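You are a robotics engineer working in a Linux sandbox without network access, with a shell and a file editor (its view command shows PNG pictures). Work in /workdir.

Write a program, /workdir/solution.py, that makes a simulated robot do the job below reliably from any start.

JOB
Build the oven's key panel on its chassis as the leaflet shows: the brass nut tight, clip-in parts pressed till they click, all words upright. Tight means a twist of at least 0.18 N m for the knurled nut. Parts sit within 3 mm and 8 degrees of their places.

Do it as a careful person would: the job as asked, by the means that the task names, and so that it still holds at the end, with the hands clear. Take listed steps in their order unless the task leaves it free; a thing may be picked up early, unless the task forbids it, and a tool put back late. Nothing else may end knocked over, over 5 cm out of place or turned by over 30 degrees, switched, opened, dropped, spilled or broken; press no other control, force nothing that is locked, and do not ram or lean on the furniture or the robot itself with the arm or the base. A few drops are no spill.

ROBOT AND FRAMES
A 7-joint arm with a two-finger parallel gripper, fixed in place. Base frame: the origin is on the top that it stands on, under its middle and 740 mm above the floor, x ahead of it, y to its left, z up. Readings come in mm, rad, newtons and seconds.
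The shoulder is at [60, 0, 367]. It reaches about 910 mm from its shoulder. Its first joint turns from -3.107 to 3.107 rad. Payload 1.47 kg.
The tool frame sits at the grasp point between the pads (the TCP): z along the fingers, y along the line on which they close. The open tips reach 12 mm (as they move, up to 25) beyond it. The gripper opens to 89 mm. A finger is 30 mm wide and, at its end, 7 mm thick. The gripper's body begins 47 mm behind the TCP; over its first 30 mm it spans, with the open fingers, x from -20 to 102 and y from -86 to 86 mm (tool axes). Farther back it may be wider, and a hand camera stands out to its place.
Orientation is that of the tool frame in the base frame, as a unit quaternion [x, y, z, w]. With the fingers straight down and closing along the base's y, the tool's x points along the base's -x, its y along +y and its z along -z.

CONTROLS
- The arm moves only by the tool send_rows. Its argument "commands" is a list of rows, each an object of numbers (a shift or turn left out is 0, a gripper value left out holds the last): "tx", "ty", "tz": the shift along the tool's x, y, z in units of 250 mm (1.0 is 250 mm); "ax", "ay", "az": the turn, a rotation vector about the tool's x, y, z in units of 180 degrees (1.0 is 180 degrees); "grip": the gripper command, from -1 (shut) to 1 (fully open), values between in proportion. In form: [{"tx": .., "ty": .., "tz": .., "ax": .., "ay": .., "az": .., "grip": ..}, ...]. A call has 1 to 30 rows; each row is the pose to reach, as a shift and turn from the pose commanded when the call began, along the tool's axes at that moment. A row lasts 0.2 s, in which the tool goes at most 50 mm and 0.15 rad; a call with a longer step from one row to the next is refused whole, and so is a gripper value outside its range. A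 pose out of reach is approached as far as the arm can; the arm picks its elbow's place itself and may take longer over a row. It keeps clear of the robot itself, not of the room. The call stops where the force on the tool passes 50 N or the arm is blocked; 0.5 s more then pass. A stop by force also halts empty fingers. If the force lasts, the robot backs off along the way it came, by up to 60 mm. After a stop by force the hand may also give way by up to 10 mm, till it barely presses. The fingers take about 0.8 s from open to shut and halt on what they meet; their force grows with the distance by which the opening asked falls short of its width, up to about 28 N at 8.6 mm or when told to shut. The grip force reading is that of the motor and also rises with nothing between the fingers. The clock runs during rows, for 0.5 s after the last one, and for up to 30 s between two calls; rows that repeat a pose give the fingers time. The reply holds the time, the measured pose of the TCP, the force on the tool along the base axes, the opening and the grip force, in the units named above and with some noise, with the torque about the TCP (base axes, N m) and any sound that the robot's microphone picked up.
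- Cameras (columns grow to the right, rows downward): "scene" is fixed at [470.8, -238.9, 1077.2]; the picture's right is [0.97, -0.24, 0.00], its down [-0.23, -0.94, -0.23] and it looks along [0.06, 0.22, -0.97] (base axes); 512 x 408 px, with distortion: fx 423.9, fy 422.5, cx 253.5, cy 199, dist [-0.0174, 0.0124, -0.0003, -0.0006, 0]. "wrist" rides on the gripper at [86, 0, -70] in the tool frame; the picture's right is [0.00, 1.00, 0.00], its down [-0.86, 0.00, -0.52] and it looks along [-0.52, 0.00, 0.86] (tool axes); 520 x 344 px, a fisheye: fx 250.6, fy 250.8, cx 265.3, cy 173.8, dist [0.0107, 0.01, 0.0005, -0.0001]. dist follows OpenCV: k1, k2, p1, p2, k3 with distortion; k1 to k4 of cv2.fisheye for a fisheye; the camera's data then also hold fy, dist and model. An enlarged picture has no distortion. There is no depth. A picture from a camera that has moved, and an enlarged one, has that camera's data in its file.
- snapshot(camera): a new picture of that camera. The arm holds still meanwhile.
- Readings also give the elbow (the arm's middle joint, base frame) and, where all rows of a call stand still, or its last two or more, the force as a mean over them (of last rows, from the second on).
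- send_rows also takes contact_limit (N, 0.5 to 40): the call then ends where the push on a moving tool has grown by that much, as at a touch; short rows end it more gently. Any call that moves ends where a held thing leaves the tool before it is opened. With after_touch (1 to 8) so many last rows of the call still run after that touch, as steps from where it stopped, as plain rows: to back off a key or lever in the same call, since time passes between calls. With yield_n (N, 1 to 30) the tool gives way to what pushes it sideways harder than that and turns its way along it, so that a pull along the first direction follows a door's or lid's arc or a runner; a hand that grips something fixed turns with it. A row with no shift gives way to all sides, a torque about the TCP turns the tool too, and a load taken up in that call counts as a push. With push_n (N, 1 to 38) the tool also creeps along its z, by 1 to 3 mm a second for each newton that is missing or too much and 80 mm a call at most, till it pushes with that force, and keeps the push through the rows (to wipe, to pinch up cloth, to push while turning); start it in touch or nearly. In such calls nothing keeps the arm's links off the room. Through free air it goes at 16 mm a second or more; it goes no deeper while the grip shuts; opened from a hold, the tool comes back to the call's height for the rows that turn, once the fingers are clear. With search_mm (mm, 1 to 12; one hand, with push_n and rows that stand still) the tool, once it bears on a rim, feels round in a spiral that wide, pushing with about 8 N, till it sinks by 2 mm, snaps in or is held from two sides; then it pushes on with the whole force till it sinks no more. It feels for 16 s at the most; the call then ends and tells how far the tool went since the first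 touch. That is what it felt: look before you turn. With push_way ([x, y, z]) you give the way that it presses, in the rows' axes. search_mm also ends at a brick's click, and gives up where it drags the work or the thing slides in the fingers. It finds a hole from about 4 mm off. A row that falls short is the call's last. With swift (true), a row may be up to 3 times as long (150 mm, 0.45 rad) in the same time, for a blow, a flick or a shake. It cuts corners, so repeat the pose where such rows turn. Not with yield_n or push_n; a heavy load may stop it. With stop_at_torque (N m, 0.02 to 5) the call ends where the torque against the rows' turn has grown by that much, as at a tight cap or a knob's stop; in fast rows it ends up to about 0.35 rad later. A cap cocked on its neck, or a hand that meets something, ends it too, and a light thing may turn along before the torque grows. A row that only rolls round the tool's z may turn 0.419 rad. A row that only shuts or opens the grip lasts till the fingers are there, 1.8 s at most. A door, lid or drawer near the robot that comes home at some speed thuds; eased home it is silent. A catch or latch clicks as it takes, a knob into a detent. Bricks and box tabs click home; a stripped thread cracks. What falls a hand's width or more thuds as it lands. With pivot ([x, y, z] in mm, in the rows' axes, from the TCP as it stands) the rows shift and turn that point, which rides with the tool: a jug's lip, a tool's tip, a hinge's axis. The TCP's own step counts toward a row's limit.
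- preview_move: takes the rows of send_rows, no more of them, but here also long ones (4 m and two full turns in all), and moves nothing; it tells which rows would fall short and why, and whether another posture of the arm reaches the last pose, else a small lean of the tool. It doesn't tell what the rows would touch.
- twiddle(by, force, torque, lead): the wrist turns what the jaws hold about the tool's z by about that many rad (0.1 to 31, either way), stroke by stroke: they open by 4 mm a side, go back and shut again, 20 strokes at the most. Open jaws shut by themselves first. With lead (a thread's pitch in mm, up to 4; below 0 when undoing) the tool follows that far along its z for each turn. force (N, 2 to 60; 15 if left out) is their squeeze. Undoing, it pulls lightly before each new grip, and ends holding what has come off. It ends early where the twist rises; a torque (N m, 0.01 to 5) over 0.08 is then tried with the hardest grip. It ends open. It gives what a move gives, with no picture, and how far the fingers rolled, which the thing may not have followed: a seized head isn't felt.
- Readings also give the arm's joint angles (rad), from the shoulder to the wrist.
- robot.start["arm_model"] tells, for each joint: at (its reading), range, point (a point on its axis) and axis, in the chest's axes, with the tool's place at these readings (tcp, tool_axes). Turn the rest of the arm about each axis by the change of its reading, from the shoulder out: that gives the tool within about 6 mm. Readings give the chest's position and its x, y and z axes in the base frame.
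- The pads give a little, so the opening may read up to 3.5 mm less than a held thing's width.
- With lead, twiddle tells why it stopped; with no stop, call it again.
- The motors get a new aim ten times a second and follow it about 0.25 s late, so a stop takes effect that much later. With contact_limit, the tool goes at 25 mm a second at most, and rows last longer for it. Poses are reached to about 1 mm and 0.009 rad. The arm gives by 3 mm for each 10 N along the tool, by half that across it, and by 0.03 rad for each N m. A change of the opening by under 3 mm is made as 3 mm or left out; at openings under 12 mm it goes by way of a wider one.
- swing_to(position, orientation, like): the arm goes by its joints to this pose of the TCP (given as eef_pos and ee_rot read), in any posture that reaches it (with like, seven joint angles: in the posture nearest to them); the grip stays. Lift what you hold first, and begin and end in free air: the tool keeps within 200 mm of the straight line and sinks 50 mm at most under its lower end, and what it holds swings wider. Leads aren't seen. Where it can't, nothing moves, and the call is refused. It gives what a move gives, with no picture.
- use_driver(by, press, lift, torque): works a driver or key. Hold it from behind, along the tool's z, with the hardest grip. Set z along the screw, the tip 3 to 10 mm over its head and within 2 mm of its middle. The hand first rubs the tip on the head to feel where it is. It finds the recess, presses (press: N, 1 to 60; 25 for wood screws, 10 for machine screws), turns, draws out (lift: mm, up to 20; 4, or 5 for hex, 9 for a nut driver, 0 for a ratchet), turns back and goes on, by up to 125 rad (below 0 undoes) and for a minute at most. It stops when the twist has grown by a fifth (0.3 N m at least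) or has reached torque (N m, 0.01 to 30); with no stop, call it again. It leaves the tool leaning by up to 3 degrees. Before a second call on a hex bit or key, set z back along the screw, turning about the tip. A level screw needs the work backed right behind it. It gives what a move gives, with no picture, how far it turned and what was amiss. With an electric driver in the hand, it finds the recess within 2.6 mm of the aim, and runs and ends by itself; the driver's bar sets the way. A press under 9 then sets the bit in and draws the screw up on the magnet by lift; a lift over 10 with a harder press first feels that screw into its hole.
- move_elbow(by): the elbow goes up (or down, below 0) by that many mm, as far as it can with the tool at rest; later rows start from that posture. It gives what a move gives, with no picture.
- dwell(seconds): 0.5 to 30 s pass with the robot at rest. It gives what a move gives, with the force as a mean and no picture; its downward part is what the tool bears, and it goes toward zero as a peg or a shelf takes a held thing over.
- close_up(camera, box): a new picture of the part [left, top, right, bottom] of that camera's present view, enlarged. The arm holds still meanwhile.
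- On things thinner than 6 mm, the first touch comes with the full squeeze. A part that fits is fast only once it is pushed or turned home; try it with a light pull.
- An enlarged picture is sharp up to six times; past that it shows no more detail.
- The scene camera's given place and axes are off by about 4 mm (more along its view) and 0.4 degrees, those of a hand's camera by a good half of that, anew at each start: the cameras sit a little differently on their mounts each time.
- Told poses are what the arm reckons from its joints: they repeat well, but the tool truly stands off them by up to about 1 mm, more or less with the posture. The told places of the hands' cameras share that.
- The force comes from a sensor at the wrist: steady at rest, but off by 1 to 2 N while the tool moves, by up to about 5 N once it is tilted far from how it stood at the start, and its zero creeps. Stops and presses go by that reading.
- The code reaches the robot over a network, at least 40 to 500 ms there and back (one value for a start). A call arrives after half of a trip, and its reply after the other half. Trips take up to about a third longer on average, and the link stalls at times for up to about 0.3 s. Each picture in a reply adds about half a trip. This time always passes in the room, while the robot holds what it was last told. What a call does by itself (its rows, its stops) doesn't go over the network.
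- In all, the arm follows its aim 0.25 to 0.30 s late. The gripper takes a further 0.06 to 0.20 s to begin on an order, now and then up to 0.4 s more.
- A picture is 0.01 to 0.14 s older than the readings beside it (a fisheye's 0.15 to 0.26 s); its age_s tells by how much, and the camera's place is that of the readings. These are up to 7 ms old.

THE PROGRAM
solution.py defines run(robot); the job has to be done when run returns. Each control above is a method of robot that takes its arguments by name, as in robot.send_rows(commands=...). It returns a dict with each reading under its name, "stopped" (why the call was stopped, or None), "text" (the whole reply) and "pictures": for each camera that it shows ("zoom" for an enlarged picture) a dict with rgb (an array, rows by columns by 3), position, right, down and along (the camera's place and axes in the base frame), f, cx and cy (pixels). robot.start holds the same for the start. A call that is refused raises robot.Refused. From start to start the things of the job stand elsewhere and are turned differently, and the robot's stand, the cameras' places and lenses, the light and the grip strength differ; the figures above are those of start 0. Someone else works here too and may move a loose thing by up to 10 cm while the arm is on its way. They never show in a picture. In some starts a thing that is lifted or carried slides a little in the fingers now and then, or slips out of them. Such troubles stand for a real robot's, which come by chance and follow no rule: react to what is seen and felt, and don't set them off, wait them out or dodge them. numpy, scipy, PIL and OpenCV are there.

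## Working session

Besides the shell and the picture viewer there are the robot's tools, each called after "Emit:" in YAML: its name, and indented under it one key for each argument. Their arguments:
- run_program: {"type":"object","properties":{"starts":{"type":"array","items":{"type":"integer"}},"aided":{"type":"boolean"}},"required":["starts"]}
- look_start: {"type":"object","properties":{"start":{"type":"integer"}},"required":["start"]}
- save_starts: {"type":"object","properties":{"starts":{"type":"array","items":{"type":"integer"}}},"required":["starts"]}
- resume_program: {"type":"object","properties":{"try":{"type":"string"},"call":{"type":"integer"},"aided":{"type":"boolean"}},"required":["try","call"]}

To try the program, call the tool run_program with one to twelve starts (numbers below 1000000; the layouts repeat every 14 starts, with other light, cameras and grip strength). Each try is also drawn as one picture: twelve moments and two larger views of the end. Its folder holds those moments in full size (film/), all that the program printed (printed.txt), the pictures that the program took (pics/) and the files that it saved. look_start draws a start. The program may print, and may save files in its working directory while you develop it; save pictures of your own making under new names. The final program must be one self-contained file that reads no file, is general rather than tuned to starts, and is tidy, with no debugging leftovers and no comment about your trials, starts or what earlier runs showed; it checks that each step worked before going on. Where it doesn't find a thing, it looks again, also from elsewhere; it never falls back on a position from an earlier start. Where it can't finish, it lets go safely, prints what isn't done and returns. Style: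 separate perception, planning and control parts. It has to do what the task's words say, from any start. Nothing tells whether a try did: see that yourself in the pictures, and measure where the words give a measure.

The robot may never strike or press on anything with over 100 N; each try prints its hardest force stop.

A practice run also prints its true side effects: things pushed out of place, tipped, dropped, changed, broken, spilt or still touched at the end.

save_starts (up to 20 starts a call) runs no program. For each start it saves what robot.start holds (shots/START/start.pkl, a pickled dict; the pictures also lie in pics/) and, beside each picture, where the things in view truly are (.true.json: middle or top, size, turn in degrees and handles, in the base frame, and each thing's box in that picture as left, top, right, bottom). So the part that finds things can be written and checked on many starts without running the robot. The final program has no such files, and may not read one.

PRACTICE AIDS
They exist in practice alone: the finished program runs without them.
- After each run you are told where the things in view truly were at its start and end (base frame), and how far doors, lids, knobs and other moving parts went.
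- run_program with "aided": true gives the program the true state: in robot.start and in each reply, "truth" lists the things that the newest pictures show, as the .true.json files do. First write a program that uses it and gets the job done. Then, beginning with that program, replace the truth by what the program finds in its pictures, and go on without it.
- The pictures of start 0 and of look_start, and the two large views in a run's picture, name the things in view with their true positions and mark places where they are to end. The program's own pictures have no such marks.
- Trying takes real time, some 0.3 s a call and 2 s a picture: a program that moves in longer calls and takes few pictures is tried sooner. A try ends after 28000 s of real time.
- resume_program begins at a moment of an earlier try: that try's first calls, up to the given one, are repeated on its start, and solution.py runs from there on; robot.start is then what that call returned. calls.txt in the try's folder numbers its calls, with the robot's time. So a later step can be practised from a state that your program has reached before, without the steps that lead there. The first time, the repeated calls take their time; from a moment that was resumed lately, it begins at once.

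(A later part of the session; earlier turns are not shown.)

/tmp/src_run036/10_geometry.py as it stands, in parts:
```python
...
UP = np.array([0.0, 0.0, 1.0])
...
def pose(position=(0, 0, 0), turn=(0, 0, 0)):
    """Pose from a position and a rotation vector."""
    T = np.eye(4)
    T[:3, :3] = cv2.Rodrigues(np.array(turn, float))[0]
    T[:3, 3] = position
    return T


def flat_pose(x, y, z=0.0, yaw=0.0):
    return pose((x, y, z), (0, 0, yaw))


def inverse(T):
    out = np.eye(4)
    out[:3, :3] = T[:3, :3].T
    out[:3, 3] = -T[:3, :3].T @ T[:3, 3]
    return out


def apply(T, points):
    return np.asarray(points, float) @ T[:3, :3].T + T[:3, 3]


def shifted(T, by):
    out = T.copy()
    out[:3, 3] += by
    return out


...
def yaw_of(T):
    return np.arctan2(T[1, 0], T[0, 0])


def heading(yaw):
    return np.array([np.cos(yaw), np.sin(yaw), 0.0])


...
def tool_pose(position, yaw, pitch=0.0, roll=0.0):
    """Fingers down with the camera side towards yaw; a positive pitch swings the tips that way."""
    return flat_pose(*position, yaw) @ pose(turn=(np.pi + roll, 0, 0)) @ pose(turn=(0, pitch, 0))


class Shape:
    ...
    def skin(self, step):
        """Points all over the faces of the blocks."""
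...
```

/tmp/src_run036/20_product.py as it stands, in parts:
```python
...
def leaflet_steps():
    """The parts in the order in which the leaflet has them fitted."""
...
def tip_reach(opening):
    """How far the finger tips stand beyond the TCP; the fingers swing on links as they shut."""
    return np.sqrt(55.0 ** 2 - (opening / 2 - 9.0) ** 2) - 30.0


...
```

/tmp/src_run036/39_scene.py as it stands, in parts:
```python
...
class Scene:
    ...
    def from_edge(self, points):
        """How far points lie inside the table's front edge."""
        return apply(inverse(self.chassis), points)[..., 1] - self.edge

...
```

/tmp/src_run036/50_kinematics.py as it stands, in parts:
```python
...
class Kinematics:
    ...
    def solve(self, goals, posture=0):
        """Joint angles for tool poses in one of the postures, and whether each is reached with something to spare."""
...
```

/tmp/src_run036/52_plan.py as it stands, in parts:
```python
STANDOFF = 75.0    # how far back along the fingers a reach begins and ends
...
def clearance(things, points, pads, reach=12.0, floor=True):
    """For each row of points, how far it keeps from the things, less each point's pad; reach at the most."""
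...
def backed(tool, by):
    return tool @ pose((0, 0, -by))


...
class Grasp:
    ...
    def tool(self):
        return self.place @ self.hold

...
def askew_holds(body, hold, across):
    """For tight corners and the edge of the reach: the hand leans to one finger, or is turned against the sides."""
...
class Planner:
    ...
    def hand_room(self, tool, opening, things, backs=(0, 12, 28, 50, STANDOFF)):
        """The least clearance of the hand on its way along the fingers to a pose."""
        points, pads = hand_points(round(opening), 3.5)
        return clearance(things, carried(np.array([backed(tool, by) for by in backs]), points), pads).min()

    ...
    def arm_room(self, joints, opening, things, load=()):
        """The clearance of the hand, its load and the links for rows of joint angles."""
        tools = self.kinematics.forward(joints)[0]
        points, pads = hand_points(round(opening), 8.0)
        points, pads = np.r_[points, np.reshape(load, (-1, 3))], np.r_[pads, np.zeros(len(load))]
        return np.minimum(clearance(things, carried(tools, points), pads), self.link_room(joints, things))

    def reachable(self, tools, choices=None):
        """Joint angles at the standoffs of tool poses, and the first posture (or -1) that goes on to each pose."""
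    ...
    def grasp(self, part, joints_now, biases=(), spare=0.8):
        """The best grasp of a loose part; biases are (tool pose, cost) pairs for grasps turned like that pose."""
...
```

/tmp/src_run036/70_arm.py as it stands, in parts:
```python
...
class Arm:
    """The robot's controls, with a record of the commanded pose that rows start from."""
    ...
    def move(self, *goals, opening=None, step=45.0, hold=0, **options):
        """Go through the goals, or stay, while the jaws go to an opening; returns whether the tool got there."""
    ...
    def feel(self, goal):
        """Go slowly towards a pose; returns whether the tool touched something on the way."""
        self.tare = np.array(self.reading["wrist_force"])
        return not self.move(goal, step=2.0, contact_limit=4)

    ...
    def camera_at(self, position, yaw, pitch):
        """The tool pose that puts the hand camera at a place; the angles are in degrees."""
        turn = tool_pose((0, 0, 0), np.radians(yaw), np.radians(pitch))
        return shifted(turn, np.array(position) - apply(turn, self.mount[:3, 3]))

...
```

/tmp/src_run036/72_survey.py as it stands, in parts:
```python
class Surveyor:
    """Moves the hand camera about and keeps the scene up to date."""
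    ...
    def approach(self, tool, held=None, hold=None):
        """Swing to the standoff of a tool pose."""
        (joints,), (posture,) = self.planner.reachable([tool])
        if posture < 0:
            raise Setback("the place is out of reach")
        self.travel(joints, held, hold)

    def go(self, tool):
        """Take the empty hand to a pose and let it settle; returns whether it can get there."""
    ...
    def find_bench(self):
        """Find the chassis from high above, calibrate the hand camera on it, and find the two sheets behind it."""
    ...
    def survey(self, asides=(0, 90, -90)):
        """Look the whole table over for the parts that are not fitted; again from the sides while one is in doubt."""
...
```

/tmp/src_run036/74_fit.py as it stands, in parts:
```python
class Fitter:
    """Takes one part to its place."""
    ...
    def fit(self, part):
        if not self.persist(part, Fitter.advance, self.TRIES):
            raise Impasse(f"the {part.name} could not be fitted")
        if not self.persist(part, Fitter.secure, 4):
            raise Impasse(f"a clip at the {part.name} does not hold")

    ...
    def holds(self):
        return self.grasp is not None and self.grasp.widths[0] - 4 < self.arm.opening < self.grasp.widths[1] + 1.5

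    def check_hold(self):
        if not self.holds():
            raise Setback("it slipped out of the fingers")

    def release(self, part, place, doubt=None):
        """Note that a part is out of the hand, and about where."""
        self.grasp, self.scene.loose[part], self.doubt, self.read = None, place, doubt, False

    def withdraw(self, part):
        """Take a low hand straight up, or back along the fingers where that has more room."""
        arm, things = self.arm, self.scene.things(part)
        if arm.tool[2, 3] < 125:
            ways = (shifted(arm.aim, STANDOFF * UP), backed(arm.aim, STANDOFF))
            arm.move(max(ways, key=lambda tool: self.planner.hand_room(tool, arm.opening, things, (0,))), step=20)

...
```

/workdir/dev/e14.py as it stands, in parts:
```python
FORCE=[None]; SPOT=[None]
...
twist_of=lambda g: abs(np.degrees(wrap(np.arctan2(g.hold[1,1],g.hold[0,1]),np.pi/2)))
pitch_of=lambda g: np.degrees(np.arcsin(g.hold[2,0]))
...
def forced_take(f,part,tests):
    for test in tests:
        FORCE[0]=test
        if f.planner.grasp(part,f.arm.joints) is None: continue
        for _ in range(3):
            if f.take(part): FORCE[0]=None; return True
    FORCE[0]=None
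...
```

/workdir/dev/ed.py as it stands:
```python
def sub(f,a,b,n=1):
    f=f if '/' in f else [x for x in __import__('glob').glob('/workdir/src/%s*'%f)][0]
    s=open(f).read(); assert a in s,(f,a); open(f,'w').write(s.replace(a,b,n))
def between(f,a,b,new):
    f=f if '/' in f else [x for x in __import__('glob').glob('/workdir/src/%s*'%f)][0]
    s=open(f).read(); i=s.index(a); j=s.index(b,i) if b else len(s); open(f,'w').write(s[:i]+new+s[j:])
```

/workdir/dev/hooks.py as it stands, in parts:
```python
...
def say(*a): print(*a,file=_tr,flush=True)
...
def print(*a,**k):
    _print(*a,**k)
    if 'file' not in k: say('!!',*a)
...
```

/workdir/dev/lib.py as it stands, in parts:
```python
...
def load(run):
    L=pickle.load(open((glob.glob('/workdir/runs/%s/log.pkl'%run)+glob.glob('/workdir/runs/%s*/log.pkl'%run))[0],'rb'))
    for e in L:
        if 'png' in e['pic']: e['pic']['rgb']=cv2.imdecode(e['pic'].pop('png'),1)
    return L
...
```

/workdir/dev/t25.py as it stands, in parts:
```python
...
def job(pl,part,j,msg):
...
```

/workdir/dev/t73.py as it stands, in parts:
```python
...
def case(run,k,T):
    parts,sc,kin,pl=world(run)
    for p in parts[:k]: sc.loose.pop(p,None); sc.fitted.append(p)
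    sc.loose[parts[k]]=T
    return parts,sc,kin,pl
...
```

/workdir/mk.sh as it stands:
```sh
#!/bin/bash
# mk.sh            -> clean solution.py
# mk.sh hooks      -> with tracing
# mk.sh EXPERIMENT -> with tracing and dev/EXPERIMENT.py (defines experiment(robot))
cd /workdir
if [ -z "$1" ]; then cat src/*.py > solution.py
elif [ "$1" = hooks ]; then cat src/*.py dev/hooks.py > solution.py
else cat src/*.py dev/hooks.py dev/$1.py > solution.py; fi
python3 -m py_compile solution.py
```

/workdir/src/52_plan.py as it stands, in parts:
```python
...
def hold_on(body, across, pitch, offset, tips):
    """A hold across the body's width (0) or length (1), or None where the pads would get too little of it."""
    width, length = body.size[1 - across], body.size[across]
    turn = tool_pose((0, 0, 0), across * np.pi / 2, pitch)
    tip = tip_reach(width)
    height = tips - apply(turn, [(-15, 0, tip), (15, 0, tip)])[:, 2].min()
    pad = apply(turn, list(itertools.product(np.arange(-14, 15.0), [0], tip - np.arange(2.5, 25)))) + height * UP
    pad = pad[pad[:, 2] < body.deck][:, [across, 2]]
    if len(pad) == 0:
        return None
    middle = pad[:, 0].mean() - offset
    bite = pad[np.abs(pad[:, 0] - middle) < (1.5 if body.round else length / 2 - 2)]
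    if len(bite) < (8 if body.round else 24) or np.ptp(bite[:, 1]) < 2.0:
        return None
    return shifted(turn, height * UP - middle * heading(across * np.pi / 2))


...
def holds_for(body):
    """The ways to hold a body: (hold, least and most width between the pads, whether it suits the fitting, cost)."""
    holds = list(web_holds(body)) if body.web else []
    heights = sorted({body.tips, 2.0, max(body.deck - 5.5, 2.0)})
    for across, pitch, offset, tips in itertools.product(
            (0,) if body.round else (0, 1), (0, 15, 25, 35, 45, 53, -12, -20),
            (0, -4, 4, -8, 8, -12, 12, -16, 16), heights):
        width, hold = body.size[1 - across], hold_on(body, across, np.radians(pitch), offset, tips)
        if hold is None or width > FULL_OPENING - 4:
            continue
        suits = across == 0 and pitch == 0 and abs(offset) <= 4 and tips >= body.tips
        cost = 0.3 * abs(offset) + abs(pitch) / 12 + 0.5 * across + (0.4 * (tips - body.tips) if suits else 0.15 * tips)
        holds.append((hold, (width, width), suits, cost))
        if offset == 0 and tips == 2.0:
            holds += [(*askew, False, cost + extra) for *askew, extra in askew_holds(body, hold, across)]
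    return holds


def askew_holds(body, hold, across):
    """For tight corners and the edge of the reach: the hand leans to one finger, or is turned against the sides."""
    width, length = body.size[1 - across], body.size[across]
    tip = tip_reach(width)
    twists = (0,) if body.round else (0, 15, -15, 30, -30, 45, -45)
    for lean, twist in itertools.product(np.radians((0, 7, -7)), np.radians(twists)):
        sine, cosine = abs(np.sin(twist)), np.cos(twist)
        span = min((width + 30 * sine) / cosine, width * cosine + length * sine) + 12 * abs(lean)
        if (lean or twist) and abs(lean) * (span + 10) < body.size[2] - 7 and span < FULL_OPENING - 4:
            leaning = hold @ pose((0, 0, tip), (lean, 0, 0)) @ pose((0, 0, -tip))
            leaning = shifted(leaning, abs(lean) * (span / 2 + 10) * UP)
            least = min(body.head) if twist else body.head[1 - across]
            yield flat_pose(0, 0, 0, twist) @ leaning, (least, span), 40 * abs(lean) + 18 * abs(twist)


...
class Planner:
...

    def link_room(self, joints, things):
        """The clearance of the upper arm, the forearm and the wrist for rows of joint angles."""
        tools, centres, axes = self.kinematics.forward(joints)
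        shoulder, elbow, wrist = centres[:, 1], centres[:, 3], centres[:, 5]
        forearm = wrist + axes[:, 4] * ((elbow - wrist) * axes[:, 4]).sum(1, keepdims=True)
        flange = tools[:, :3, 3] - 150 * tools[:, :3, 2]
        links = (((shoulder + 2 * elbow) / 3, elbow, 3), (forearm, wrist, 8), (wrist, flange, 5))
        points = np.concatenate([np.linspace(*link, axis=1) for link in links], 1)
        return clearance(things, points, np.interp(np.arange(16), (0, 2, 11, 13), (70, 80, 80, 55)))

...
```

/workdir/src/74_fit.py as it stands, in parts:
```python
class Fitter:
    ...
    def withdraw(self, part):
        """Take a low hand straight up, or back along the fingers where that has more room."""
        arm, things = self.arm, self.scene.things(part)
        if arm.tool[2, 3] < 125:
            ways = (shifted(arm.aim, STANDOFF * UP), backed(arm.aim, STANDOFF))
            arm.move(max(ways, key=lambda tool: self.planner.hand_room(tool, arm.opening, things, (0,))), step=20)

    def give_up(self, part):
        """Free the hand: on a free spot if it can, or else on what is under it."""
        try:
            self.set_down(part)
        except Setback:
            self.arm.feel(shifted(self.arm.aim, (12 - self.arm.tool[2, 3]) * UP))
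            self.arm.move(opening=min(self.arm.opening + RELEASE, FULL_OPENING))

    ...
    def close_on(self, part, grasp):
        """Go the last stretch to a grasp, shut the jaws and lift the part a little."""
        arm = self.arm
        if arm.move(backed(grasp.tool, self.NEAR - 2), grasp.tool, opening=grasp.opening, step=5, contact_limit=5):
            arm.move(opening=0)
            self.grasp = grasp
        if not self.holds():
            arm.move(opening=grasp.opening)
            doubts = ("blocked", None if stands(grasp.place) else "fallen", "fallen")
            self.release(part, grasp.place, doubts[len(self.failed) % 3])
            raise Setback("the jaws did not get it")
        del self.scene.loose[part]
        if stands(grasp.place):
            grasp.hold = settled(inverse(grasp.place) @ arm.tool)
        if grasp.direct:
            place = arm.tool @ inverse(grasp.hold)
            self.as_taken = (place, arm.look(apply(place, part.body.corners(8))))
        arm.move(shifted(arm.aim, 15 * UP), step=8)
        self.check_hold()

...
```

```bash
cd /workdir && cat dev/e14.py; sed -n 80,140p dev/hooks.py; cat tr.sh; cat src/34_find.py
```

```text
FORCE=[None]; SPOT=[None]
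_grasps=Planner.grasps; _rest=Planner.rest_spot
def _forced(self,part,place):
    for g in _grasps(self,part,place):
        if FORCE[0] is None or sys._getframe(1).f_code.co_name!='grasp' or FORCE[0](g): yield g
Planner.grasps=_forced
Planner.rest_spot=lambda self,*a: SPOT[0] if SPOT[0] is not None else _rest(self,*a)
twist_of=lambda g: abs(np.degrees(wrap(np.arctan2(g.hold[1,1],g.hold[0,1]),np.pi/2)))
pitch_of=lambda g: np.degrees(np.arcsin(g.hold[2,0]))
before(Fitter,'close_on',lambda f,part,g: say('  twist %.0f pitch %.0f'%(twist_of(g),pitch_of(g)),g.widths,'at',g.place[:3,3]))
def forced_take(f,part,tests):
    for test in tests:
        FORCE[0]=test
        if f.planner.grasp(part,f.arm.joints) is None: continue
        for _ in range(3):
            if f.take(part): FORCE[0]=None; return True
    FORCE[0]=None
def far_spot(f,part,rng):
    sc,g=f.scene,f.grasp; base=f.arm.kinematics.points[0]*(1,1,0); off=np.radians(rng.choice([0,12,-12,20,-20,28,-28])); n=0
    for r in (838,832,826,818):
        for az in sorted(np.arange(-0.4,0.4,0.03),key=abs):
            spot=flat_pose(*(base+r*heading(az)),az+off-yaw_of(g.hold))
            if sc.from_edge(spot[:3,3])<70 or clearance(sc.things(part),apply(spot,part.body.skin())[None],0.0,50.0,floor=False)[0]<20: continue
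            if f.planner.reachable([shifted(spot@g.hold,-3*UP)])[1][0]<0 or f.planner.hand_room(spot@g.hold,g.parting,sc.things(part))<3: continue
            n+=1
            if n<4 and f.planner.carry(part,g,f.arm.joints,f.arm.aim@inverse(g.hold),shifted(spot,30*UP),1) is None: continue
            say('FAR',part.name,r,az,np.degrees(off)); return spot
def experiment(robot):
    arm=Arm(robot); sv=Surveyor(arm,leaflet_steps()); sv.find_bench(); sv.survey()
    rng=np.random.default_rng(int(abs(sv.scene.chassis[0,3]*1000))%9973)
    for part in sv.wanted:
        f=Fitter(arm,sv); CUR.update(fitter=f,part=part); b=part.body; say('== trial',part.name)
        try:
            if part.name not in('white cap','purple cap','orange cap','yellow cap','right spring','STOP key'):
                tests=[lambda g:abs(pitch_of(g)-45)<1 and twist_of(g)<1 and g.widths[0]==g.widths[1]]
                if b.web and rng.random()<0.7: tests=[lambda g:g.widths[0]==b.web[0] and pitch_of(g)<55]+tests
                if forced_take(f,part,tests):
                    SPOT[0]=far_spot(f,part,rng); f.set_down(part)
        except Setback as e:
            say('!! TRIAL',part.name,e)
            if f.grasp and not f.holds(): f.release(part,arm.tool@inverse(f.grasp.hold),'fallen')
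            f.withdraw(part)
        FORCE[0]=SPOT[0]=None; f.failed=[]
        try: f.fit(part)
        except Impasse as e:
            print('IMPASSE',e); f.grasp=None; f.withdraw(part); sv.parts=[p for p in sv.parts if p is not part]
    arm.move(shifted(arm.aim,100*UP))
        p=e['pic']
        if 'rgb' in p: e['pic']=dict({k:v for k,v in p.items() if k!='rgb'},png=cv2.imencode('.png',np.asarray(p['rgb']))[1])
    pickle.dump(LOG,open('log.pkl','wb'))
def restore(robot,path):
    parts=leaflet_steps(); P={p.name:p for p in parts}
    d=pickle.load(open(path,'rb')); now=robot.start; robot.start=d['start']; START[0]=d['start']; arm=Arm(robot); arm.reading=now; arm.aim=arm.tool; arm.correction=d['corr']; NCALL[0]=d['n']
    sv=Surveyor(arm,parts); sv.scene=Scene(d['chassis'],d['table'],-224.0,list(zip([ROBOT_STAND,WALL]+[s[0] for s in SHEETS],d['fix'])),{P[k]:T for k,T in d['loose'].items()},[P[k] for k in d['fitted']]); sv.planner=Planner(arm.kinematics,sv.scene); CUR['scene']=sv.scene
    return arm,sv,P
_run=run
def run(robot):
    START[0]=dict(robot.start)
    try: experiment(robot) if 'experiment' in globals() else _run(robot)
    finally: dump()
#!/bin/bash
grep -v -E '^ *[0-9]+ (swing_to|send_rows|dwell|close_up|snapshot).*[0-9a-zA-Z] *$' /workdir/runs/$1/trace.txt | cut -c1-${2:-200}


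ON_TABLE = (4, 4, 0.5, 0.002, 0.002, 0.08)


def levelled(chassis):
    return flat_pose(*chassis[:2, 3], PLATE_HEIGHT, yaw_of(chassis))


def find_chassis(shape, view):
    """The chassis in a wide view, found by its dark plate between two strips of wood."""
    xs, ys = np.arange(250, 800, 3.0), np.arange(-520, 480, 3.0)
    flat, shown = view.flat(flat_pose(0, 0, 13), xs, ys)
    warmth = (flat[..., 0] - flat[..., 2]) / (flat.sum(2) + 60) * shown
    x, y = np.meshgrid(*[np.arange(-53, 54) * 3.0] * 2)
    best = []
    for yaw in np.radians(np.arange(-90, 90, 5)):
        across, along = np.abs(x * np.cos(yaw) + y * np.sin(yaw)), np.abs(y * np.cos(yaw) - x * np.sin(yaw))
        strips = (across > 50) & (across < 69) & (along < 138)
        others = (across < 85) & (along < 152) & ~strips
        match = cv2.filter2D(warmth, -1, strips / strips.sum() - others / others.sum())
        row, column = np.unravel_index(np.argmax(match), match.shape)
        best.append((match[row, column], xs[column], ys[row], yaw))
    _, x, y, yaw = max(best)
    fits = []
    for flip in (0, np.pi):
        guesses = [flat_pose(x, y, PLATE_HEIGHT, yaw + flip + turn) for turn in np.radians(np.arange(-6, 7, 1.5))]
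        for guess in search(shape, view, guesses, grid(80, 2.0), 1.0, count=4):
            fits.append(refine(shape, [view], guess, ON_TABLE, rounds=((3, 2), (2, 1))))
    best = max(fits, key=lambda fit: fit.score * fit.seen)
    return Fit(levelled(best.pose), best.score, best.seen)


def find_sheet(sheet, view, chassis):
    """The leaflet or the key card, which lean back behind the chassis; a fit scores less if little of it is seen."""
    shape, middle, reach, angle = sheet
    x, y, _ = apply(chassis, (*middle, 0))
    turns = yaw_of(chassis) + np.radians(np.arange(-angle, angle + 1, 3))
    guesses = [flat_pose(x, y, 0, turn) @ SHEET_LEAN for turn in turns]
    fits = []
    for guess in search(shape, view, guesses, grid(reach, 6), 2.5, count=8):
        guesses = [flat_pose(*guess[:3, 3], yaw_of(guess) + turn) @ SHEET_LEAN for turn in np.radians(np.arange(-3, 4))]
        guess = search(shape, view, guesses, grid(10, 2), 1.0)[0]
        fit = refine(shape, [view], guess, (3, 2, 2, 0.02, 0.02, 0.01), rounds=((3, 2), (2, 1.5)))
        fits.append(Fit(fit.pose, fit.score * min(2 * fit.seen, 1), fit.seen))
    return max(fits, key=lambda fit: fit.score)


def silhouette(view, shape, place, grow=0.0):
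    """The pixels that a shape's solids cover."""
    mask = np.zeros(view.rgb.shape[:2], np.uint8)
    camera = inverse(view.pose) @ place
    for low, high in shape.boxes:
        points = apply(camera, list(itertools.product(*np.linspace(low - grow, high + grow, 7).T)))
        points = points[points[:, 2] > 0.2 * np.linalg.norm(points, axis=1)]
        if len(points) > 2:
            cv2.fillConvexPoly(mask, cv2.convexHull(view.pixels(points).astype(np.int32)), 1)
    return mask


def table_colour(view, chassis):
    """The table's colour beside the chassis."""
    flat, shown = view.flat(chassis @ pose((0, 0, -PLATE_HEIGHT)), np.arange(85, 300, 3.0), np.arange(-130, 130, 3.0))
    return np.median(flat[shown], axis=0)


def table_edge(view, chassis):
    """Where the table ends in front of the chassis, as a y of the chassis' frame."""
    ys = np.arange(-420.0, -145.0)
    flat, shown = view.flat(chassis @ pose((0, 0, -PLATE_HEIGHT)), np.arange(-100, 200, 4.0), ys, view.shade)
    steps = np.linalg.norm(ndimage.gaussian_filter1d(flat, 2.0, axis=0, order=1), axis=2) * shown
    return ys[np.argmax(np.median(steps, axis=1))]


def colour_misses(part, colours, table, steps):
    """How far colours are from a part's own, given that light and glare vary."""
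    seen, best = colours / table, np.inf
    glare = np.linspace(0, 2, steps).reshape((-1,) + (1,) * seen.ndim)
    for gain in np.geomspace(0.35, 2.6, steps):
        miss = np.minimum(np.hypot(gain * np.array(part.colour), glare), 250 / table) - seen
        miss = 2.5 * np.linalg.norm(miss, axis=-1) / (seen.mean(-1) + 0.5) + 0.18 * glare[..., 0]
        best = np.minimum(best, miss.min(0) + 0.25 * np.log(gain) ** 2)
    return best


def surface_miss(part, view, place, table):
    """How unlike the part the picture is where it is posed: in colour, and for a spring in the glint of its coils."""
    pixels = view.project(apply(place, part.body.outline(-1.9, part.body.deck - 0.5, 1.5)))
    pixels = pixels[view.shows(pixels)]
    if len(pixels) < 6:
        return 0.5
    miss = 0.6 * max(float(colour_misses(part, np.median(view.sample(pixels), axis=0), table, 32)) - 0.12, 0)
    if part.body.coiled:
        scale, grey = view.pixels_per_mm(place[:3, 3]), view.shade.mean(2)
        detail = cv2.GaussianBlur(grey, (0, 0), max(0.25 * scale, 0.7)) - cv2.GaussianBlur(grey, (0, 0), 0.8 * scale)
        inside = np.concatenate([part.body.outline(grow, z) for grow in (-3.5, -2, -0.7) for z in (4.5, 9, 13)])
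        glint = np.percentile(np.abs(view.sample(view.project(apply(place, inside)), detail)), 30)
        miss += 0.3 * (0.7 - min(glint / 0.12, 1))
    return miss


def mark_match(mark, view, place, height):
    """How well a mark at some height on a part matches the picture as it is posed, and turned by half a turn."""
    rows, columns = mark.shape
    xs, ys = ((np.arange(count + 8) - (count + 7) / 2) / MARK_SCALE for count in (columns, rows))
    flat = view.flat(place @ pose(height * UP), xs, ys)[0].mean(2)
    flat -= cv2.GaussianBlur(flat, (0, 0), 3 * MARK_SCALE)
    mark = cv2.GaussianBlur(mark, (0, 0), 0.3 * MARK_SCALE)
    mark -= cv2.GaussianBlur(mark, (0, 0), 3 * MARK_SCALE)
    contrast = flat[6:-6, 6:-6].std()
    clear = contrast / np.hypot(contrast, 2.0)
    return [clear * cv2.matchTemplate(np.ascontiguousarray(image), mark, cv2.TM_CCOEFF_NORMED).max()
            for image in (flat, flat[::-1, ::-1])]


@dataclass
class Sighting:
    part: Part
    pose: np.ndarray
    quality: float    # about 0.7 for a good sight of the right part, under 0.35 for a wrong one
    legible: bool     # its print, if it has one, was read

    @property
    def sure(self):
        return self.legible and self.quality > 0.45


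def judge(part, view, fit, table):
    """Whether a fitted shape is this part, with its pose turned the way its print reads."""
    quality = fit.score * min(1.0, fit.seen / 0.8) - surface_miss(part, view, fit.pose, table)
    if part.mark is None:
        return Sighting(part, fit.pose, quality, True)
    upright, turned = mark_match(part.mark, view, fit.pose, part.body.size[2])
    legible = max(upright, turned) > 0.58 and (abs(upright - turned) > 0.15 or not part.worded)
    place = fit.pose @ flat_pose(0, 0, 0, np.pi) if legible and part.worded and turned > upright else fit.pose
    return Sighting(part, place, quality + 0.3 * (min(max(upright, turned), 0.7) - 0.6), legible)


def disc(radius):
    return cv2.getStructuringElement(cv2.MORPH_ELLIPSE, (2 * radius + 1,) * 2)


def things_on_table(view, xs, ys, table, covers):
    """A map of what differs from the table, less the known things."""
    plane = flat_pose(0, 0, 8)
    known = sum(silhouette(view, shape, place, 1.0) for shape, place in covers + view.hand).astype(np.float32)
    flat, shown = view.flat(plane, xs, ys, cv2.GaussianBlur(view.rgb, (0, 0), 1.0))
    known = (view.flat(plane, xs, ys, known)[0] > 0) | ~shown
    sharp = np.linalg.norm(view.flat(plane, xs, ys, view.grain(0.5))[0], axis=2)
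    light = (flat / table).mean(2)
    tint = np.linalg.norm(flat / table - light[..., None], axis=2) / (light + 0.1)
    bare = (tint < 0.12) & (light > 0.55) & (sharp < 0.25)
    things = cv2.morphologyEx((~bare & ~known).astype(np.uint8), cv2.MORPH_CLOSE, disc(2))
    holes, _ = ndimage.label(things == 0)
    things[np.bincount(holes.ravel())[holes] < 2000] = 1
    return cv2.morphologyEx(things * ~known, cv2.MORPH_OPEN, disc(2))


def find_parts(view, parts, scene, covers, region):
    """All that the view shows of these parts, standing on the table within a region (x0, y0, x1, y1)."""
    xs, ys, table = np.arange(region[0], region[2], 1.0), np.arange(region[1], region[3], 1.0), scene.table
    things = things_on_table(view, xs, ys, table, covers)
    on_table = scene.from_edge(np.dstack([*np.meshgrid(xs, ys), np.zeros(things.shape)])) > 6
    sightings = []
    for body in sorted({part.body for part in parts}, key=lambda body: -body.size[0] * body.size[1]):
        room = (cv2.distanceTransform(things, cv2.DIST_L2, 5) > 0.3 * body.size[1]) & on_table
        labels, count = ndimage.label(room)
        step = 1 if body.size[0] < 15 else 2
        turns = [0.0] if body.round else np.arange(0, np.pi, min(5.0 / body.size[0], 0.2))
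        for label in range(1, count + 1):
            rows, columns = np.nonzero(labels[::step, ::step] == label)
            if not 0 < len(rows) < 8000:
                continue
            spots = np.c_[xs[::step][columns], ys[::step][rows], 0 * rows]
            middle = spots.mean(0)
            guesses = [flat_pose(*middle, turn) for turn in turns]
            wanted = 2 + len(rows) * step ** 2 // 500
            for guess in search(body.shape, view, guesses, spots - middle, step, covers, wanted):
                fit = refine(body.shape, [view], guess, ON_TABLE, covers, ((4, 2), (3, 1.5), (2, 1)))
                seen = [judge(part, view, fit, table) for part in parts if part.body is body]
                sightings += [sighting for sighting in seen if sighting.quality > 0.25]
                if max(sighting.quality for sighting in seen) > (0.52 if body.size[0] > 30 else 0.65):
                    outline = apply(fit.pose, body.outline(-1.0))[:, :2] - region[:2]
                    cv2.fillConvexPoly(things, cv2.convexHull(outline.astype(np.int32)), 0)
    return sightings


def overlap(body, place, other, its_place):
    """Whether two standing bodies claim the same piece of table."""
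    def reaches_into(a, A, b, B):
        local = apply(inverse(B) @ A, np.r_[a.outline(-3.0), [(0, 0, 0)]])[:, :2]
        half = np.array(b.size[:2]) / 2
        return (np.linalg.norm(local, axis=1) < half[0] if b.round else (np.abs(local) < half).all(1)).any()
    return reaches_into(body, place, other, its_place) or reaches_into(other, its_place, body, place)


def assign(sightings):
    """One sighting for each part, the surest first; a small thing inside a large one is part of that."""
    rank = lambda sighting: sighting.quality + 0.1 * np.log(sighting.part.body.size[0] / 20) + 0.1 * sighting.legible
    chosen = {}
    for new in sorted(sightings, key=rank, reverse=True):
        clashes = (overlap(new.part.body, new.pose, old.part.body, old.pose) for old in chosen.values())
        if new.part not in chosen and not any(clashes):
            chosen[new.part] = new
    return chosen
```

```bash
cd /workdir && python3 - <<'EOF'
exec(open('dev/ed.py').read())
sub('52','''(0,) if body.round else (0, 1), (0, 15, 25, 35, 45, 53, -12, -20),
            (0, -4, 4, -8, 8, -12, 12, -16, 16), heights):''','''(0,) if body.round else (0, 1), (0, 15, 25, 35, 45, 53, 62, -12, -20),
            (0, -4, 4, -8, 8, -12, 12, -16, 16, -24, 24), heights):''')
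sub('52','''        holds.append((hold, (width, width), suits, cost))
        if offset == 0 and tips == 2.0:
            holds += [(*askew, False, cost + extra) for *askew, extra in askew_holds(body, hold, across)]
''','''        cost += 12 * (pitch > 55 or abs(offset) > 16)    # a last resort, as for a part under the robot's plate
        holds.append((hold, (width, width), suits, cost))
        if tips == 2.0 and (offset == 0 or pitch > 55 and offset <= -16):
            holds += [(*askew, False, cost + extra) for *askew, extra in askew_holds(body, hold, across, offset)]
''')
sub('52','def askew_holds(body, hold, across):','def askew_holds(body, hold, across, offset):')
sub('52','''    tip = tip_reach(width)
    twists =''','''    tip, bite = tip_reach(width), pose(offset * heading(across * np.pi / 2))
    twists =''')
sub('52','''            yield flat_pose(0, 0, 0, twist) @ leaning, (least, span), 40 * abs(lean) + 18 * abs(twist)
''','''            twisted = bite @ flat_pose(0, 0, 0, twist) @ inverse(bite) @ leaning
            yield twisted, (least, span), 40 * abs(lean) + 18 * abs(twist)
''')
sub('52','''    def link_room(self, joints, things):''','''    def way_out(self, part, tool, opening, by):
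        """The tool pose so far above this one, or so far back along the fingers where it is tight above."""
        things = self.scene.things(part)
        return max((shifted(tool, by * UP), backed(tool, by)),
                   key=lambda out: min(self.hand_room(out, opening, things, (0,)), by / 4))

    def link_room(self, joints, things):''')
between('74','''        """Take a low hand straight up''','''    def give_up''','''        """Take a low hand clear of the things."""
        if self.arm.tool[2, 3] < 125:
            self.arm.move(self.planner.way_out(part, self.arm.aim, self.arm.opening, STANDOFF), step=20)

''')
sub('74','''        arm.move(shifted(arm.aim, 15 * UP), step=8)
''','''        arm.move(self.planner.way_out(part, arm.aim, arm.opening, 15), step=8)
''')
EOF
cat > dev/t75.py <<'EOF'
import sys
B=sys.argv[1:]; sys.argv=sys.argv[:1]
exec(open('/workdir/dev/t73.py').read())
total,cases=pickle.load(open('/workdir/dev/moves.pkl','rb'))
cs=[cases[i] for i in (38,55,71,76,112,114,116,212,299)]+[(cases[112][0],2,flat_pose(110,166,0,np.radians(a))) for a in (-45,-30,-15)]
if B: cs=[c for c in cases if c[2][0,3]<175][eval(B[0])]
for run,k,T in cs:
    parts,sc,kin,pl=case(run,k,T); p=parts[k]; j=kin.solve(tool_pose((500,0,250),0))[0][0]; t=time.time()
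    g=pl.grasp(p,j); msg=[]; things=sc.things(p)
    if g: msg.append('room %.1f up15 %.1f back15 %.1f'%tuple(pl.hand_room(x,g.widths[0],things,(0,)) for x in (g.tool,shifted(g.tool,15*UP),backed(g.tool,15))))
    job(pl,p,j,msg); print(p.name,T[:2,3].round(),np.degrees(yaw_of(T)).round(),*msg,flush=True)
EOF
export OMP_NUM_THREADS=1; time python3 dev/t75.py; awk 'length>120' src/*.py
```

```text
switch board [ 94. 181.] 35.0 room 2.7 up15 -2.2 back15 2.0 | I c37.6 p62 3.1s spot 11.2s p62 second 31 rows 514mm top 60 q2 0.6 q4 0.6 2.6s | D c0.5 p0 0.1s 18 rows 135mm top 40 q2 -0.3 q4 0.4 0.1s
display cover [ 93. 184.] 102.0 room 4.8 up15 -4.6 back15 5.5 | I c34.7 p62 5.0s spot 17.1s p62 second NO PATH 7.2s | D c0.7 p0 0.2s 18 rows 203mm top 50 q2 0.3 q4 -0.3 0.1s
switch board [ 89. 228.] 61.0 room 0.5 up15 -1.5 back15 2.3 | I c41.4 p-20 3.6s spot 7.8s p-20 second 23 rows 473mm top 85 q2 -0.6 q4 -0.3 0.9s | D c0.4 p0 0.2s 16 rows 222mm top 45 q2 -0.2 q4 0.3 0.1s
switch board [114. 221.] 63.0 room 5.0 up15 1.5 back15 5.5 | I c31.8 p-20 3.2s spot 5.9s p-20 second 21 rows 447mm top 85 q2 -0.6 q4 -0.3 0.7s | D c0.4 p0 0.2s 17 rows 222mm top 45 q2 -0.2 q4 0.3 0.1s
display board [115. 203.] -30.0 room 4.7 up15 -3.7 back15 7.1 | I c40.3 p62 3.8s spot 10.1s p62 second 24 rows 483mm top 50 q2 0.8 q4 0.8 1.9s | D c2.3 p0 0.1s 19 rows 215mm top 40 q2 0.4 q4 -0.5 0.3s
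display board [129. 209.] -36.0 room 4.8 up15 -5.3 back15 5.6 | I c38.9 p62 3.6s spot 0.3s p62 27 rows 542mm top 60 q2 0.7 q4 0.7 0.1s | D c2.2 p0 0.1s 29 rows 388mm top 45 q2 0.5 q4 -0.6 0.1s
display board [117. 207.] -24.0 room 3.6 up15 -6.3 back15 5.6 | I c35.6 p62 3.4s spot 9.9s p62 second 24 rows 483mm top 50 q2 0.9 q4 0.9 1.9s | D c2.3 p0 0.1s 18 rows 215mm top 40 q2 0.4 q4 -0.5 0.3s
START key [104. 166.] -7.0 room 4.0 up15 -4.7 back15 4.7 | I c33.4 p62 7.0s spot 6.9s p62 second NO PATH 2.9s | D c0.6 p0 0.2s 15 rows 185mm top 40 q2 0.2 q4 -0.2 0.1s
beeper [127. -41.] 5.0 room 2.1 up15 0.9 back15 3.1 | I c40.4 p62 5.0s spot 10.3s p62 second 22 rows 437mm top 50 q2 0.7 q4 0.5 1.4s | D c0.5 p0 0.2s 29 rows 196mm top 60 q2 -0.6 q4 0.7 0.1s
display board [110. 166.] -45.0 room 4.9 up15 1.0 back15 11.9 | I c51.1 p62 4.1s spot 6.4s p62 second NO PATH 5.7s | D c2.1 p0 0.2s 25 rows 396mm top 45 q2 -0.2 q4 0.3 0.1s
display board [110. 166.] -30.0 room 4.9 up15 -1.4 back15 11.5 | I c42.4 p62 3.8s spot 10.7s p62 second 23 rows 441mm top 50 q2 0.8 q4 0.7 2.0s | D c2.3 p0 0.2s 19 rows 215mm top 40 q2 0.4 q4 -0.5 0.3s
display board [110. 166.] -15.0 room 3.9 up15 -5.1 back15 4.9 | I c33.4 p62 3.2s spot 8.9s p62 second 24 rows 489mm top 60 q2 0.5 q4 0.5 2.1s | D c2.0 p0 0.1s 26 rows 388mm top 45 q2 0.4 q4 -0.5 0.1s
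real	3m59.315s
user	3m57.580s
sys	0m1.448s
```

```bash
cd /workdir && python3 - <<'EOF'
s=open('dev/e14.py').read()
s=s[:s.index('def far_spot')]+'''def deep_spot(f,part,rng):
    sc,g=f.scene,f.grasp; things=sc.things(part); ys=rng.permutation([-140,-100,-60,-30,0,40,80,120,150,170,190,205])
    for y in ys:
        yaw=np.pi+rng.uniform(-.45,.45)
        for x in np.arange(92,140,3.0):
            spot=flat_pose(x,y,0,yaw-yaw_of(g.hold)); tool=spot@g.hold
            if sc.from_edge(spot[:3,3])<50 or clearance(things,apply(spot,part.body.skin())[None],0.0,50.0,floor=False)[0]<4: continue
            if f.planner.hand_room(tool,g.parting,things)<3 or f.planner.hand_room(shifted(tool,3*UP),g.parting,things)<1.5: continue
            load=np.array([apply(backed(tool,b)@inverse(g.hold),part.body.skin()) for b in range(0,80,10)])
            if clearance(things,load,0.0,floor=False).min()<4: continue
            (j,),(po,)=f.planner.reachable([tool])
            if po>=0 and f.planner.arm_room(j[None],g.parting,things)[0]>5: say('DEEP',part.name,x,y,np.degrees(yaw_of(spot))); return spot
def stash(f,part,rng):
    arm=f.arm; lead=lambda g: (g.hold[:3,3]@heading(yaw_of(g.hold)))
    plain=lambda g: pitch_of(g)>60 and twist_of(g)<1 and g.widths[0]==g.widths[1]
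    if not forced_take(f,part,[lambda g,b=b: plain(g) and lead(g)<b for b in (-36,-28,-20,-16,0)]): return say('NO STEEP',part.name)
    g=f.grasp; spot=deep_spot(f,part,rng)
    if spot is None: return say('NO DEEP',part.name)
    f.withdraw(part); tool=spot@g.hold; f.surveyor.approach(tool,part,g.hold); f.check_hold()
    arm.move(backed(tool,25),shifted(tool,3*UP),step=10); arm.feel(shifted(tool,-6*UP)); f.check_hold()
    arm.move(opening=g.parting); arm.move(backed(arm.aim,STANDOFF),step=25)
    f.release(part,shifted(spot,rng.uniform(50,95)*heading(rng.uniform(-.8,.8))),'moved'); f.surveyor.go(arm.camera_at((480,0,420),0,10))
def experiment(robot):
    arm=Arm(robot); sv=Surveyor(arm,leaflet_steps()); sv.find_bench(); sv.survey()
    rng=np.random.default_rng(int(abs(sv.scene.chassis[0,3]*1000))%9973); count=0
    for part in sv.wanted:
        f=Fitter(arm,sv); CUR.update(fitter=f,part=part); say('== trial',part.name)
        try:
            if count<9 and rng.random()<0.75 and part.name not in('white cap','purple cap','orange cap','yellow cap','right spring'): stash(f,part,rng); count+=f.doubt=='moved'
        except Setback as e:
            say('!! TRIAL',part.name,e)
            if f.grasp and not f.holds(): f.release(part,arm.tool@inverse(f.grasp.hold),'fallen')
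            f.withdraw(part)
        FORCE[0]=SPOT[0]=None; f.failed=[]; f.TRIES=10
        try: f.fit(part)
        except Impasse as e:
            print('IMPASSE',e); f.grasp=None; f.withdraw(part); sv.parts=[p for p in sv.parts if p is not part]
    arm.move(shifted(arm.aim,100*UP))
'''
open('dev/e17.py','w').write(s)
EOF
./mk.sh e17
```

```text
(no output)
```

Emit:
run_program:
  starts: [117,101,96,108]

```text
start 117: the program ran to its end; ended at 2491 s after 1239 calls; force stops 0; side effects: none; picture: runs/038_start117/film.png
truly, at the start (base frame, mm): scale ring middle [748.0, -48.0, 4.0], turned 136.0 degrees; coil spring middle [157.0, -139.0, 7.0], turned -148.0 degrees; coil spring middle [541.0, -79.0, 7.0], turned 174.0 degrees; display board middle [180.0, 237.0, 8.0], turned -34.0 degrees; display cover middle [282.0, 19.0, 10.0], turned -174.0 degrees; switch board middle [252.0, 99.0, 6.0], turned -160.0 degrees; key frame middle [277.0, -87.0, 9.0], turned -127.0 degrees; thaw key cap middle [743.0, 16.0, 8.0], turned 121.0 degrees; power key cap middle [357.0, -132.0, 8.0], turned -145.0 degrees; timer key cap middle [588.0, -6.0, 8.0], turned 32.0 degrees; minus key cap middle [584.0, -49.0, 8.0], turned 164.0 degrees; plate key cap middle [333.0, 91.0, 8.0], turned -60.0 degrees; plus key cap middle [653.0, 42.0, 8.0], turned 95.0 degrees; round beeper middle [447.0, -183.0, 7.0], turned -2.0 degrees; knurled nut middle [596.0, 96.0, 5.0], turned 144.0 degrees; timer knob middle [841.0, -149.0, 11.0], turned 105.0 degrees
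truly, at the end (base frame, mm): scale ring middle [125.0, 170.0, 4.0], turned 2.0 degrees; display cover middle [450.0, 115.0, 34.0], turned -180.0 degrees; key frame middle [450.0, 47.0, 33.0], turned 0.0 degrees; thaw key cap middle [424.0, 62.0, 44.0], turned -180.0 degrees; power key cap middle [450.0, 62.0, 44.0], turned -180.0 degrees; timer key cap middle [476.0, 62.0, 44.0], turned 0.0 degrees; minus key cap middle [424.0, 33.0, 44.0], turned 180.0 degrees; plate key cap middle [450.0, 33.0, 44.0], turned 0.0 degrees; plus key cap middle [476.0, 33.0, 44.0], turned 0.0 degrees; round beeper middle [416.0, -1.0, 31.0], turned -75.0 degrees; timer knob middle [450.0, -27.0, 43.0], turned 90.0 degrees; stop key cap middle [425.0, -68.0, 33.0], turned 0.0 degrees; start key cap middle [475.0, -68.0, 33.0], turned 0.0 degrees; open button middle [450.0, -101.0, 33.0], turned 0.0 degrees; leaflet middle [456.0, 333.0, 133.0], turned 8.0 degrees
beeper: it is not where it was seen
scale ring: it is not where it was seen
scale ring: it is not where it was seen
scale ring: it is not where it was seen
scale ring: it is not where it was seen
scale ring: it is not where it was seen
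IMPASSE the scale ring could not be fitted
knurled nut: it is not where it was seen

start 101: the program ran to its end; ended at 1652 s after 805 calls; force stops 0; side effects: none; picture: runs/038_start101/film.png
truly, at the start (base frame, mm): scale ring middle [636.0, 56.0, 4.0], turned -14.0 degrees; coil spring middle [330.0, 130.0, 7.0], turned -94.0 degrees; coil spring middle [528.0, 102.0, 7.0], turned -89.0 degrees; display board middle [167.0, -26.0, 8.0], turned -180.0 degrees; display cover middle [157.0, 258.0, 10.0], turned -77.0 degrees; switch board middle [162.0, 120.0, 6.0], turned -134.0 degrees; key frame middle [277.0, 253.0, 9.0], turned -63.0 degrees; thaw key cap middle [352.0, 198.0, 8.0], turned 34.0 degrees; power key cap middle [735.0, 52.0, 8.0], turned 42.0 degrees; timer key cap middle [605.0, 211.0, 8.0], turned -92.0 degrees; minus key cap middle [681.0, 183.0, 8.0], turned 17.0 degrees; plate key cap middle [438.0, 308.0, 8.0], turned -106.0 degrees; plus key cap middle [747.0, 160.0, 8.0], turned 15.0 degrees; round beeper middle [234.0, -45.0, 7.0], turned -156.0 degrees; knurled nut middle [754.0, 274.0, 5.0], turned -170.0 degrees; timer knob middle [574.0, -55.0, 11.0], turned -117.0 degrees
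truly, at the end (base frame, mm): scale ring middle [450.0, 73.0, 28.0], turned 106.0 degrees; display board middle [96.0, 170.0, 8.0], turned 168.0 degrees; display cover middle [450.0, 215.0, 34.0], turned -180.0 degrees; key frame middle [450.0, 147.0, 33.0], turned 0.0 degrees; thaw key cap middle [424.0, 161.0, 44.0], turned 0.0 degrees; power key cap middle [450.0, 161.0, 44.0], turned 0.0 degrees; timer key cap middle [476.0, 161.0, 44.0], turned -180.0 degrees; minus key cap middle [424.0, 133.0, 44.0], turned 0.0 degrees; plate key cap middle [450.0, 133.0, 44.0], turned 0.0 degrees; plus key cap middle [476.0, 132.0, 44.0], turned 0.0 degrees; round beeper middle [416.0, 99.0, 31.0], turned -172.0 degrees; timer knob middle [450.0, 73.0, 43.0], turned -123.0 degrees; stop key cap middle [425.0, 32.0, 33.0], turned 0.0 degrees; start key cap middle [475.0, 32.0, 33.0], turned 0.0 degrees; open button middle [450.0, -1.0, 33.0], turned 0.0 degrees; leaflet middle [441.0, 453.0, 133.0], turned -1.0 degrees
IMPASSE the display board was not found

start 96: the program ran to its end; ended at 2900 s after 1564 calls; force stops 0; side effects: none; picture: runs/038_start96/film.png
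truly, at the start (base frame, mm): scale ring middle [867.0, 112.0, 4.0], turned -121.0 degrees; coil spring middle [259.0, 270.0, 7.0], turned 33.0 degrees; coil spring middle [515.0, -55.0, 7.0], turned -174.0 degrees; display board middle [247.0, 66.0, 8.0], turned -57.0 degrees; display cover middle [354.0, 256.0, 10.0], turned -38.0 degrees; switch board middle [353.0, 66.0, 6.0], turned 177.0 degrees; key frame middle [211.0, -45.0, 9.0], turned -77.0 degrees; thaw key cap middle [639.0, 165.0, 8.0], turned 132.0 degrees; power key cap middle [599.0, 33.0, 8.0], turned 15.0 degrees; timer key cap middle [607.0, -73.0, 8.0], turned -173.0 degrees; minus key cap middle [656.0, 293.0, 8.0], turned 173.0 degrees; plate key cap middle [750.0, 290.0, 8.0], turned -132.0 degrees; plus key cap middle [687.0, -46.0, 8.0], turned 52.0 degrees; round beeper middle [151.0, 29.0, 7.0], turned -157.0 degrees; knurled nut middle [689.0, 33.0, 5.0], turned 12.0 degrees; timer knob middle [716.0, 147.0, 11.0], turned -171.0 degrees
truly, at the end (base frame, mm): scale ring middle [101.0, 206.0, 4.0], turned 107.0 degrees; coil spring middle [259.0, 270.0, 7.0], turned 33.0 degrees; display board middle [500.0, 215.0, 32.0], turned 0.0 degrees; display cover middle [90.0, 170.0, 21.0], turned 178.0 degrees; key frame middle [500.0, 147.0, 33.0], turned 180.0 degrees; thaw key cap middle [474.0, 162.0, 44.0], turned 0.0 degrees; power key cap middle [500.0, 162.0, 44.0], turned 0.0 degrees; timer key cap middle [526.0, 162.0, 44.0], turned 180.0 degrees; minus key cap middle [474.0, 133.0, 44.0], turned 180.0 degrees; plate key cap middle [500.0, 133.0, 44.0], turned 180.0 degrees; plus key cap middle [526.0, 133.0, 44.0], turned 0.0 degrees; round beeper middle [466.0, 99.0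, 31.0], turned 22.0 degrees; timer knob middle [500.0, 73.0, 43.0], turned 132.0 degrees; stop key cap middle [475.0, 32.0, 33.0], turned 0.0 degrees; start key cap middle [525.0, 32.0, 33.0], turned 0.0 degrees; open button middle [500.0, -1.0, 33.0], turned 0.0 degrees
scale ring: the jaws did not get it
IMPASSE the scale ring was not found
left spring: it is not where it was seen
left spring: it is not where it was seen
left spring: it is not where it was seen
left spring: it is not where it was seen
left spring: it is not where it was seen
IMPASSE the left spring could not be fitted
right spring: it is not where it was seen
right spring: it is not where it was seen
right spring: it is not where it was seen
right spring: it is not where it was seen
right spring: it is not where it was seen
IMPASSE the right spring could not be fitted
knurled nut: it is not where it was seen
IMPASSE the knurled nut was not found
IMPASSE the display cover was not found
black cap: it is not where it was seen

start 108: the program ran to its end; ended at 5026 s after 2489 calls; force stops 0; side effects: none; picture: runs/038_start108/film.png
truly, at the start (base frame, mm): scale ring middle [598.0, 277.0, 4.0], turned 169.0 degrees; coil spring middle [694.0, 114.0, 7.0], turned -144.0 degrees; display board middle [637.0, 52.0, 8.0], turned 119.0 degrees; display cover middle [893.0, 62.0, 10.0], turned 99.0 degrees; switch board middle [837.0, 214.0, 6.0], turned -106.0 degrees; key frame middle [718.0, 177.0, 9.0], turned 171.0 degrees; thaw key cap middle [219.0, 109.0, 8.0], turned -179.0 degrees; power key cap middle [221.0, 232.0, 8.0], turned -72.0 degrees; timer key cap middle [401.0, 55.0, 8.0], turned -101.0 degrees; minus key cap middle [371.0, 159.0, 8.0], turned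 55.0 degrees; plate key cap middle [236.0, 184.0, 8.0], turned -9.0 degrees; plus key cap middle [281.0, 103.0, 8.0], turned -13.0 degrees; round beeper middle [764.0, 95.0, 7.0], turned -163.0 degrees; knurled nut middle [324.0, 241.0, 5.0], turned -59.0 degrees; timer knob middle [150.0, 252.0, 11.0], turned 9.0 degrees; stop key cap middle [298.0, -34.0, 9.0], turned -115.0 degrees
truly, at the end (base frame, mm): scale ring middle [500.0, 177.0, 28.0], turned -71.0 degrees; display cover middle [500.0, 35.0, 34.0], turned 0.0 degrees; key frame middle [500.0, 103.0, 33.0], turned 180.0 degrees; thaw key cap middle [526.0, 88.0, 44.0], turned 0.0 degrees; power key cap middle [500.0, 88.0, 44.0], turned -180.0 degrees; timer key cap middle [474.0, 88.0, 44.0], turned -180.0 degrees; minus key cap middle [526.0, 117.0, 44.0], turned 180.0 degrees; plate key cap middle [500.0, 117.0, 44.0], turned 0.0 degrees; plus key cap middle [474.0, 117.0, 44.0], turned 0.0 degrees; round beeper middle [534.0, 151.0, 31.0], turned -119.0 degrees; knurled nut middle [500.0, 177.0, 36.0], turned -28.0 degrees; timer knob middle [305.0, 287.0, 11.0], turned -21.0 degrees; stop key cap middle [113.0, 190.0, 9.0], turned 175.0 degrees; start key cap middle [475.0, 218.0, 33.0], turned -180.0 degrees; open button middle [78.0, 152.0, 9.0], turned 179.0 degrees
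knurled nut: it is not where it was seen
white cap: it slipped out of the fingers
START key: it slipped out of the fingers
STOP key: it is not where it was seen
STOP key: it is not where it was seen
STOP key: it is not where it was seen
STOP key: it is not where it was seen
STOP key: it is not where it was seen
IMPASSE the STOP key could not be fitted
OPEN key: the jaws did not get it
OPEN key: the jaws did not get it
OPEN key: the jaws did not get it
OPEN key: the jaws did not get it
IMPASSE the OPEN key could not be fitted
timer knob: the jaws did not get it
timer knob: it is not where it was seen
timer knob: it is not where it was seen
timer knob: it is not where it was seen
IMPASSE the timer knob could not be fitted
```

```bash
cd /workdir; cat /tmp/src_run036/*.py > solution.py; for s in 117 101 96 108; do echo "#### $s"; grep -E "^(DEEP|NO |!!|look_for|  sight|grasp|  twist|  hunt|== trial|survey)" runs/038_start$s/trace.txt | awk '/^== trial/{if(deep)printf "%s",buf; buf="";deep=0} /^DEEP/{deep=1; buf=""} {buf=buf $0 "\n"} END{if(deep)printf "%s",buf}' > /tmp/d$s.txt; wc -l /tmp/d$s.txt; grep -E "^(DEEP|NO |!! IMP)" runs/038_start$s/trace.txt | cut -c1-70; done
```

```text
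#### 117
118 /tmp/d117.txt
DEEP beeper 98.0 -140 168.48113662106715
NO STEEP switch board
DEEP scale ring 125.0 170 165.49730889270737
!! IMPASSE the scale ring could not be fitted
DEEP left spring 95.0 -140 160.61545371507106
DEEP knurled nut 107.0 -140 168.24160281112074
NO DEEP key frame
DEEP blue cap 131.0 120 95.10588652963472
DEEP black cap 134.0 -60 -170.7141992803814
DEEP START key 110.0 -140 -90.65408074728732
DEEP STOP key 125.0 -140 22.405604169434397
DEEP OPEN key 137.0 -100 -72.47495027513789
#### 101
54 /tmp/d101.txt
NO DEEP switch board
DEEP display board 95.0 170 168.47533260247414
!! IMPASSE the display board was not found
DEEP left spring 128.0 0 -178.2725473169279
DEEP knurled nut 137.0 40 168.2057692399403
NO STEEP blue cap
NO STEEP black cap
DEEP START key 134.0 40 10.538666847818739
DEEP STOP key 134.0 120 -11.38626082044703
DEEP timer knob 134.0 -30 158.4614366947411
#### 96
127 /tmp/d96.txt
DEEP scale ring 110.0 205 -164.11577073482658
!! IMPASSE the scale ring was not found
DEEP left spring 116.0 150 173.6743879569422
!! IMPASSE the left spring could not be fitted
!! IMPASSE the right spring could not be fitted
DEEP knurled nut 119.0 170 -170.37177368440342
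!! IMPASSE the knurled nut was not found
DEEP key frame 92.0 190 -166.10460618988364
DEEP display cover 92.0 170 177.45157989553218
!! IMPASSE the display cover was not found
NO STEEP blue cap
DEEP black cap 128.0 0 163.54295729956837
DEEP START key 134.0 80 -162.50711279539632
NO STEEP STOP key
DEEP OPEN key 134.0 -30 76.16386936553657
#### 108
210 /tmp/d108.txt
NO STEEP scale ring
DEEP knurled nut 134.0 0 2.1314078731950774
DEEP blue cap 128.0 120 -9.991531376466558
DEEP black cap 131.0 80 -115.15628457661582
DEEP STOP key 113.0 190 175.1886603739293
!! IMPASSE the STOP key could not be fitted
DEEP OPEN key 116.0 150 172.3909408118152
!! IMPASSE the OPEN key could not be fitted
DEEP timer knob 128.0 150 -11.119884723365912
!! IMPASSE the timer knob could not be fitted
```

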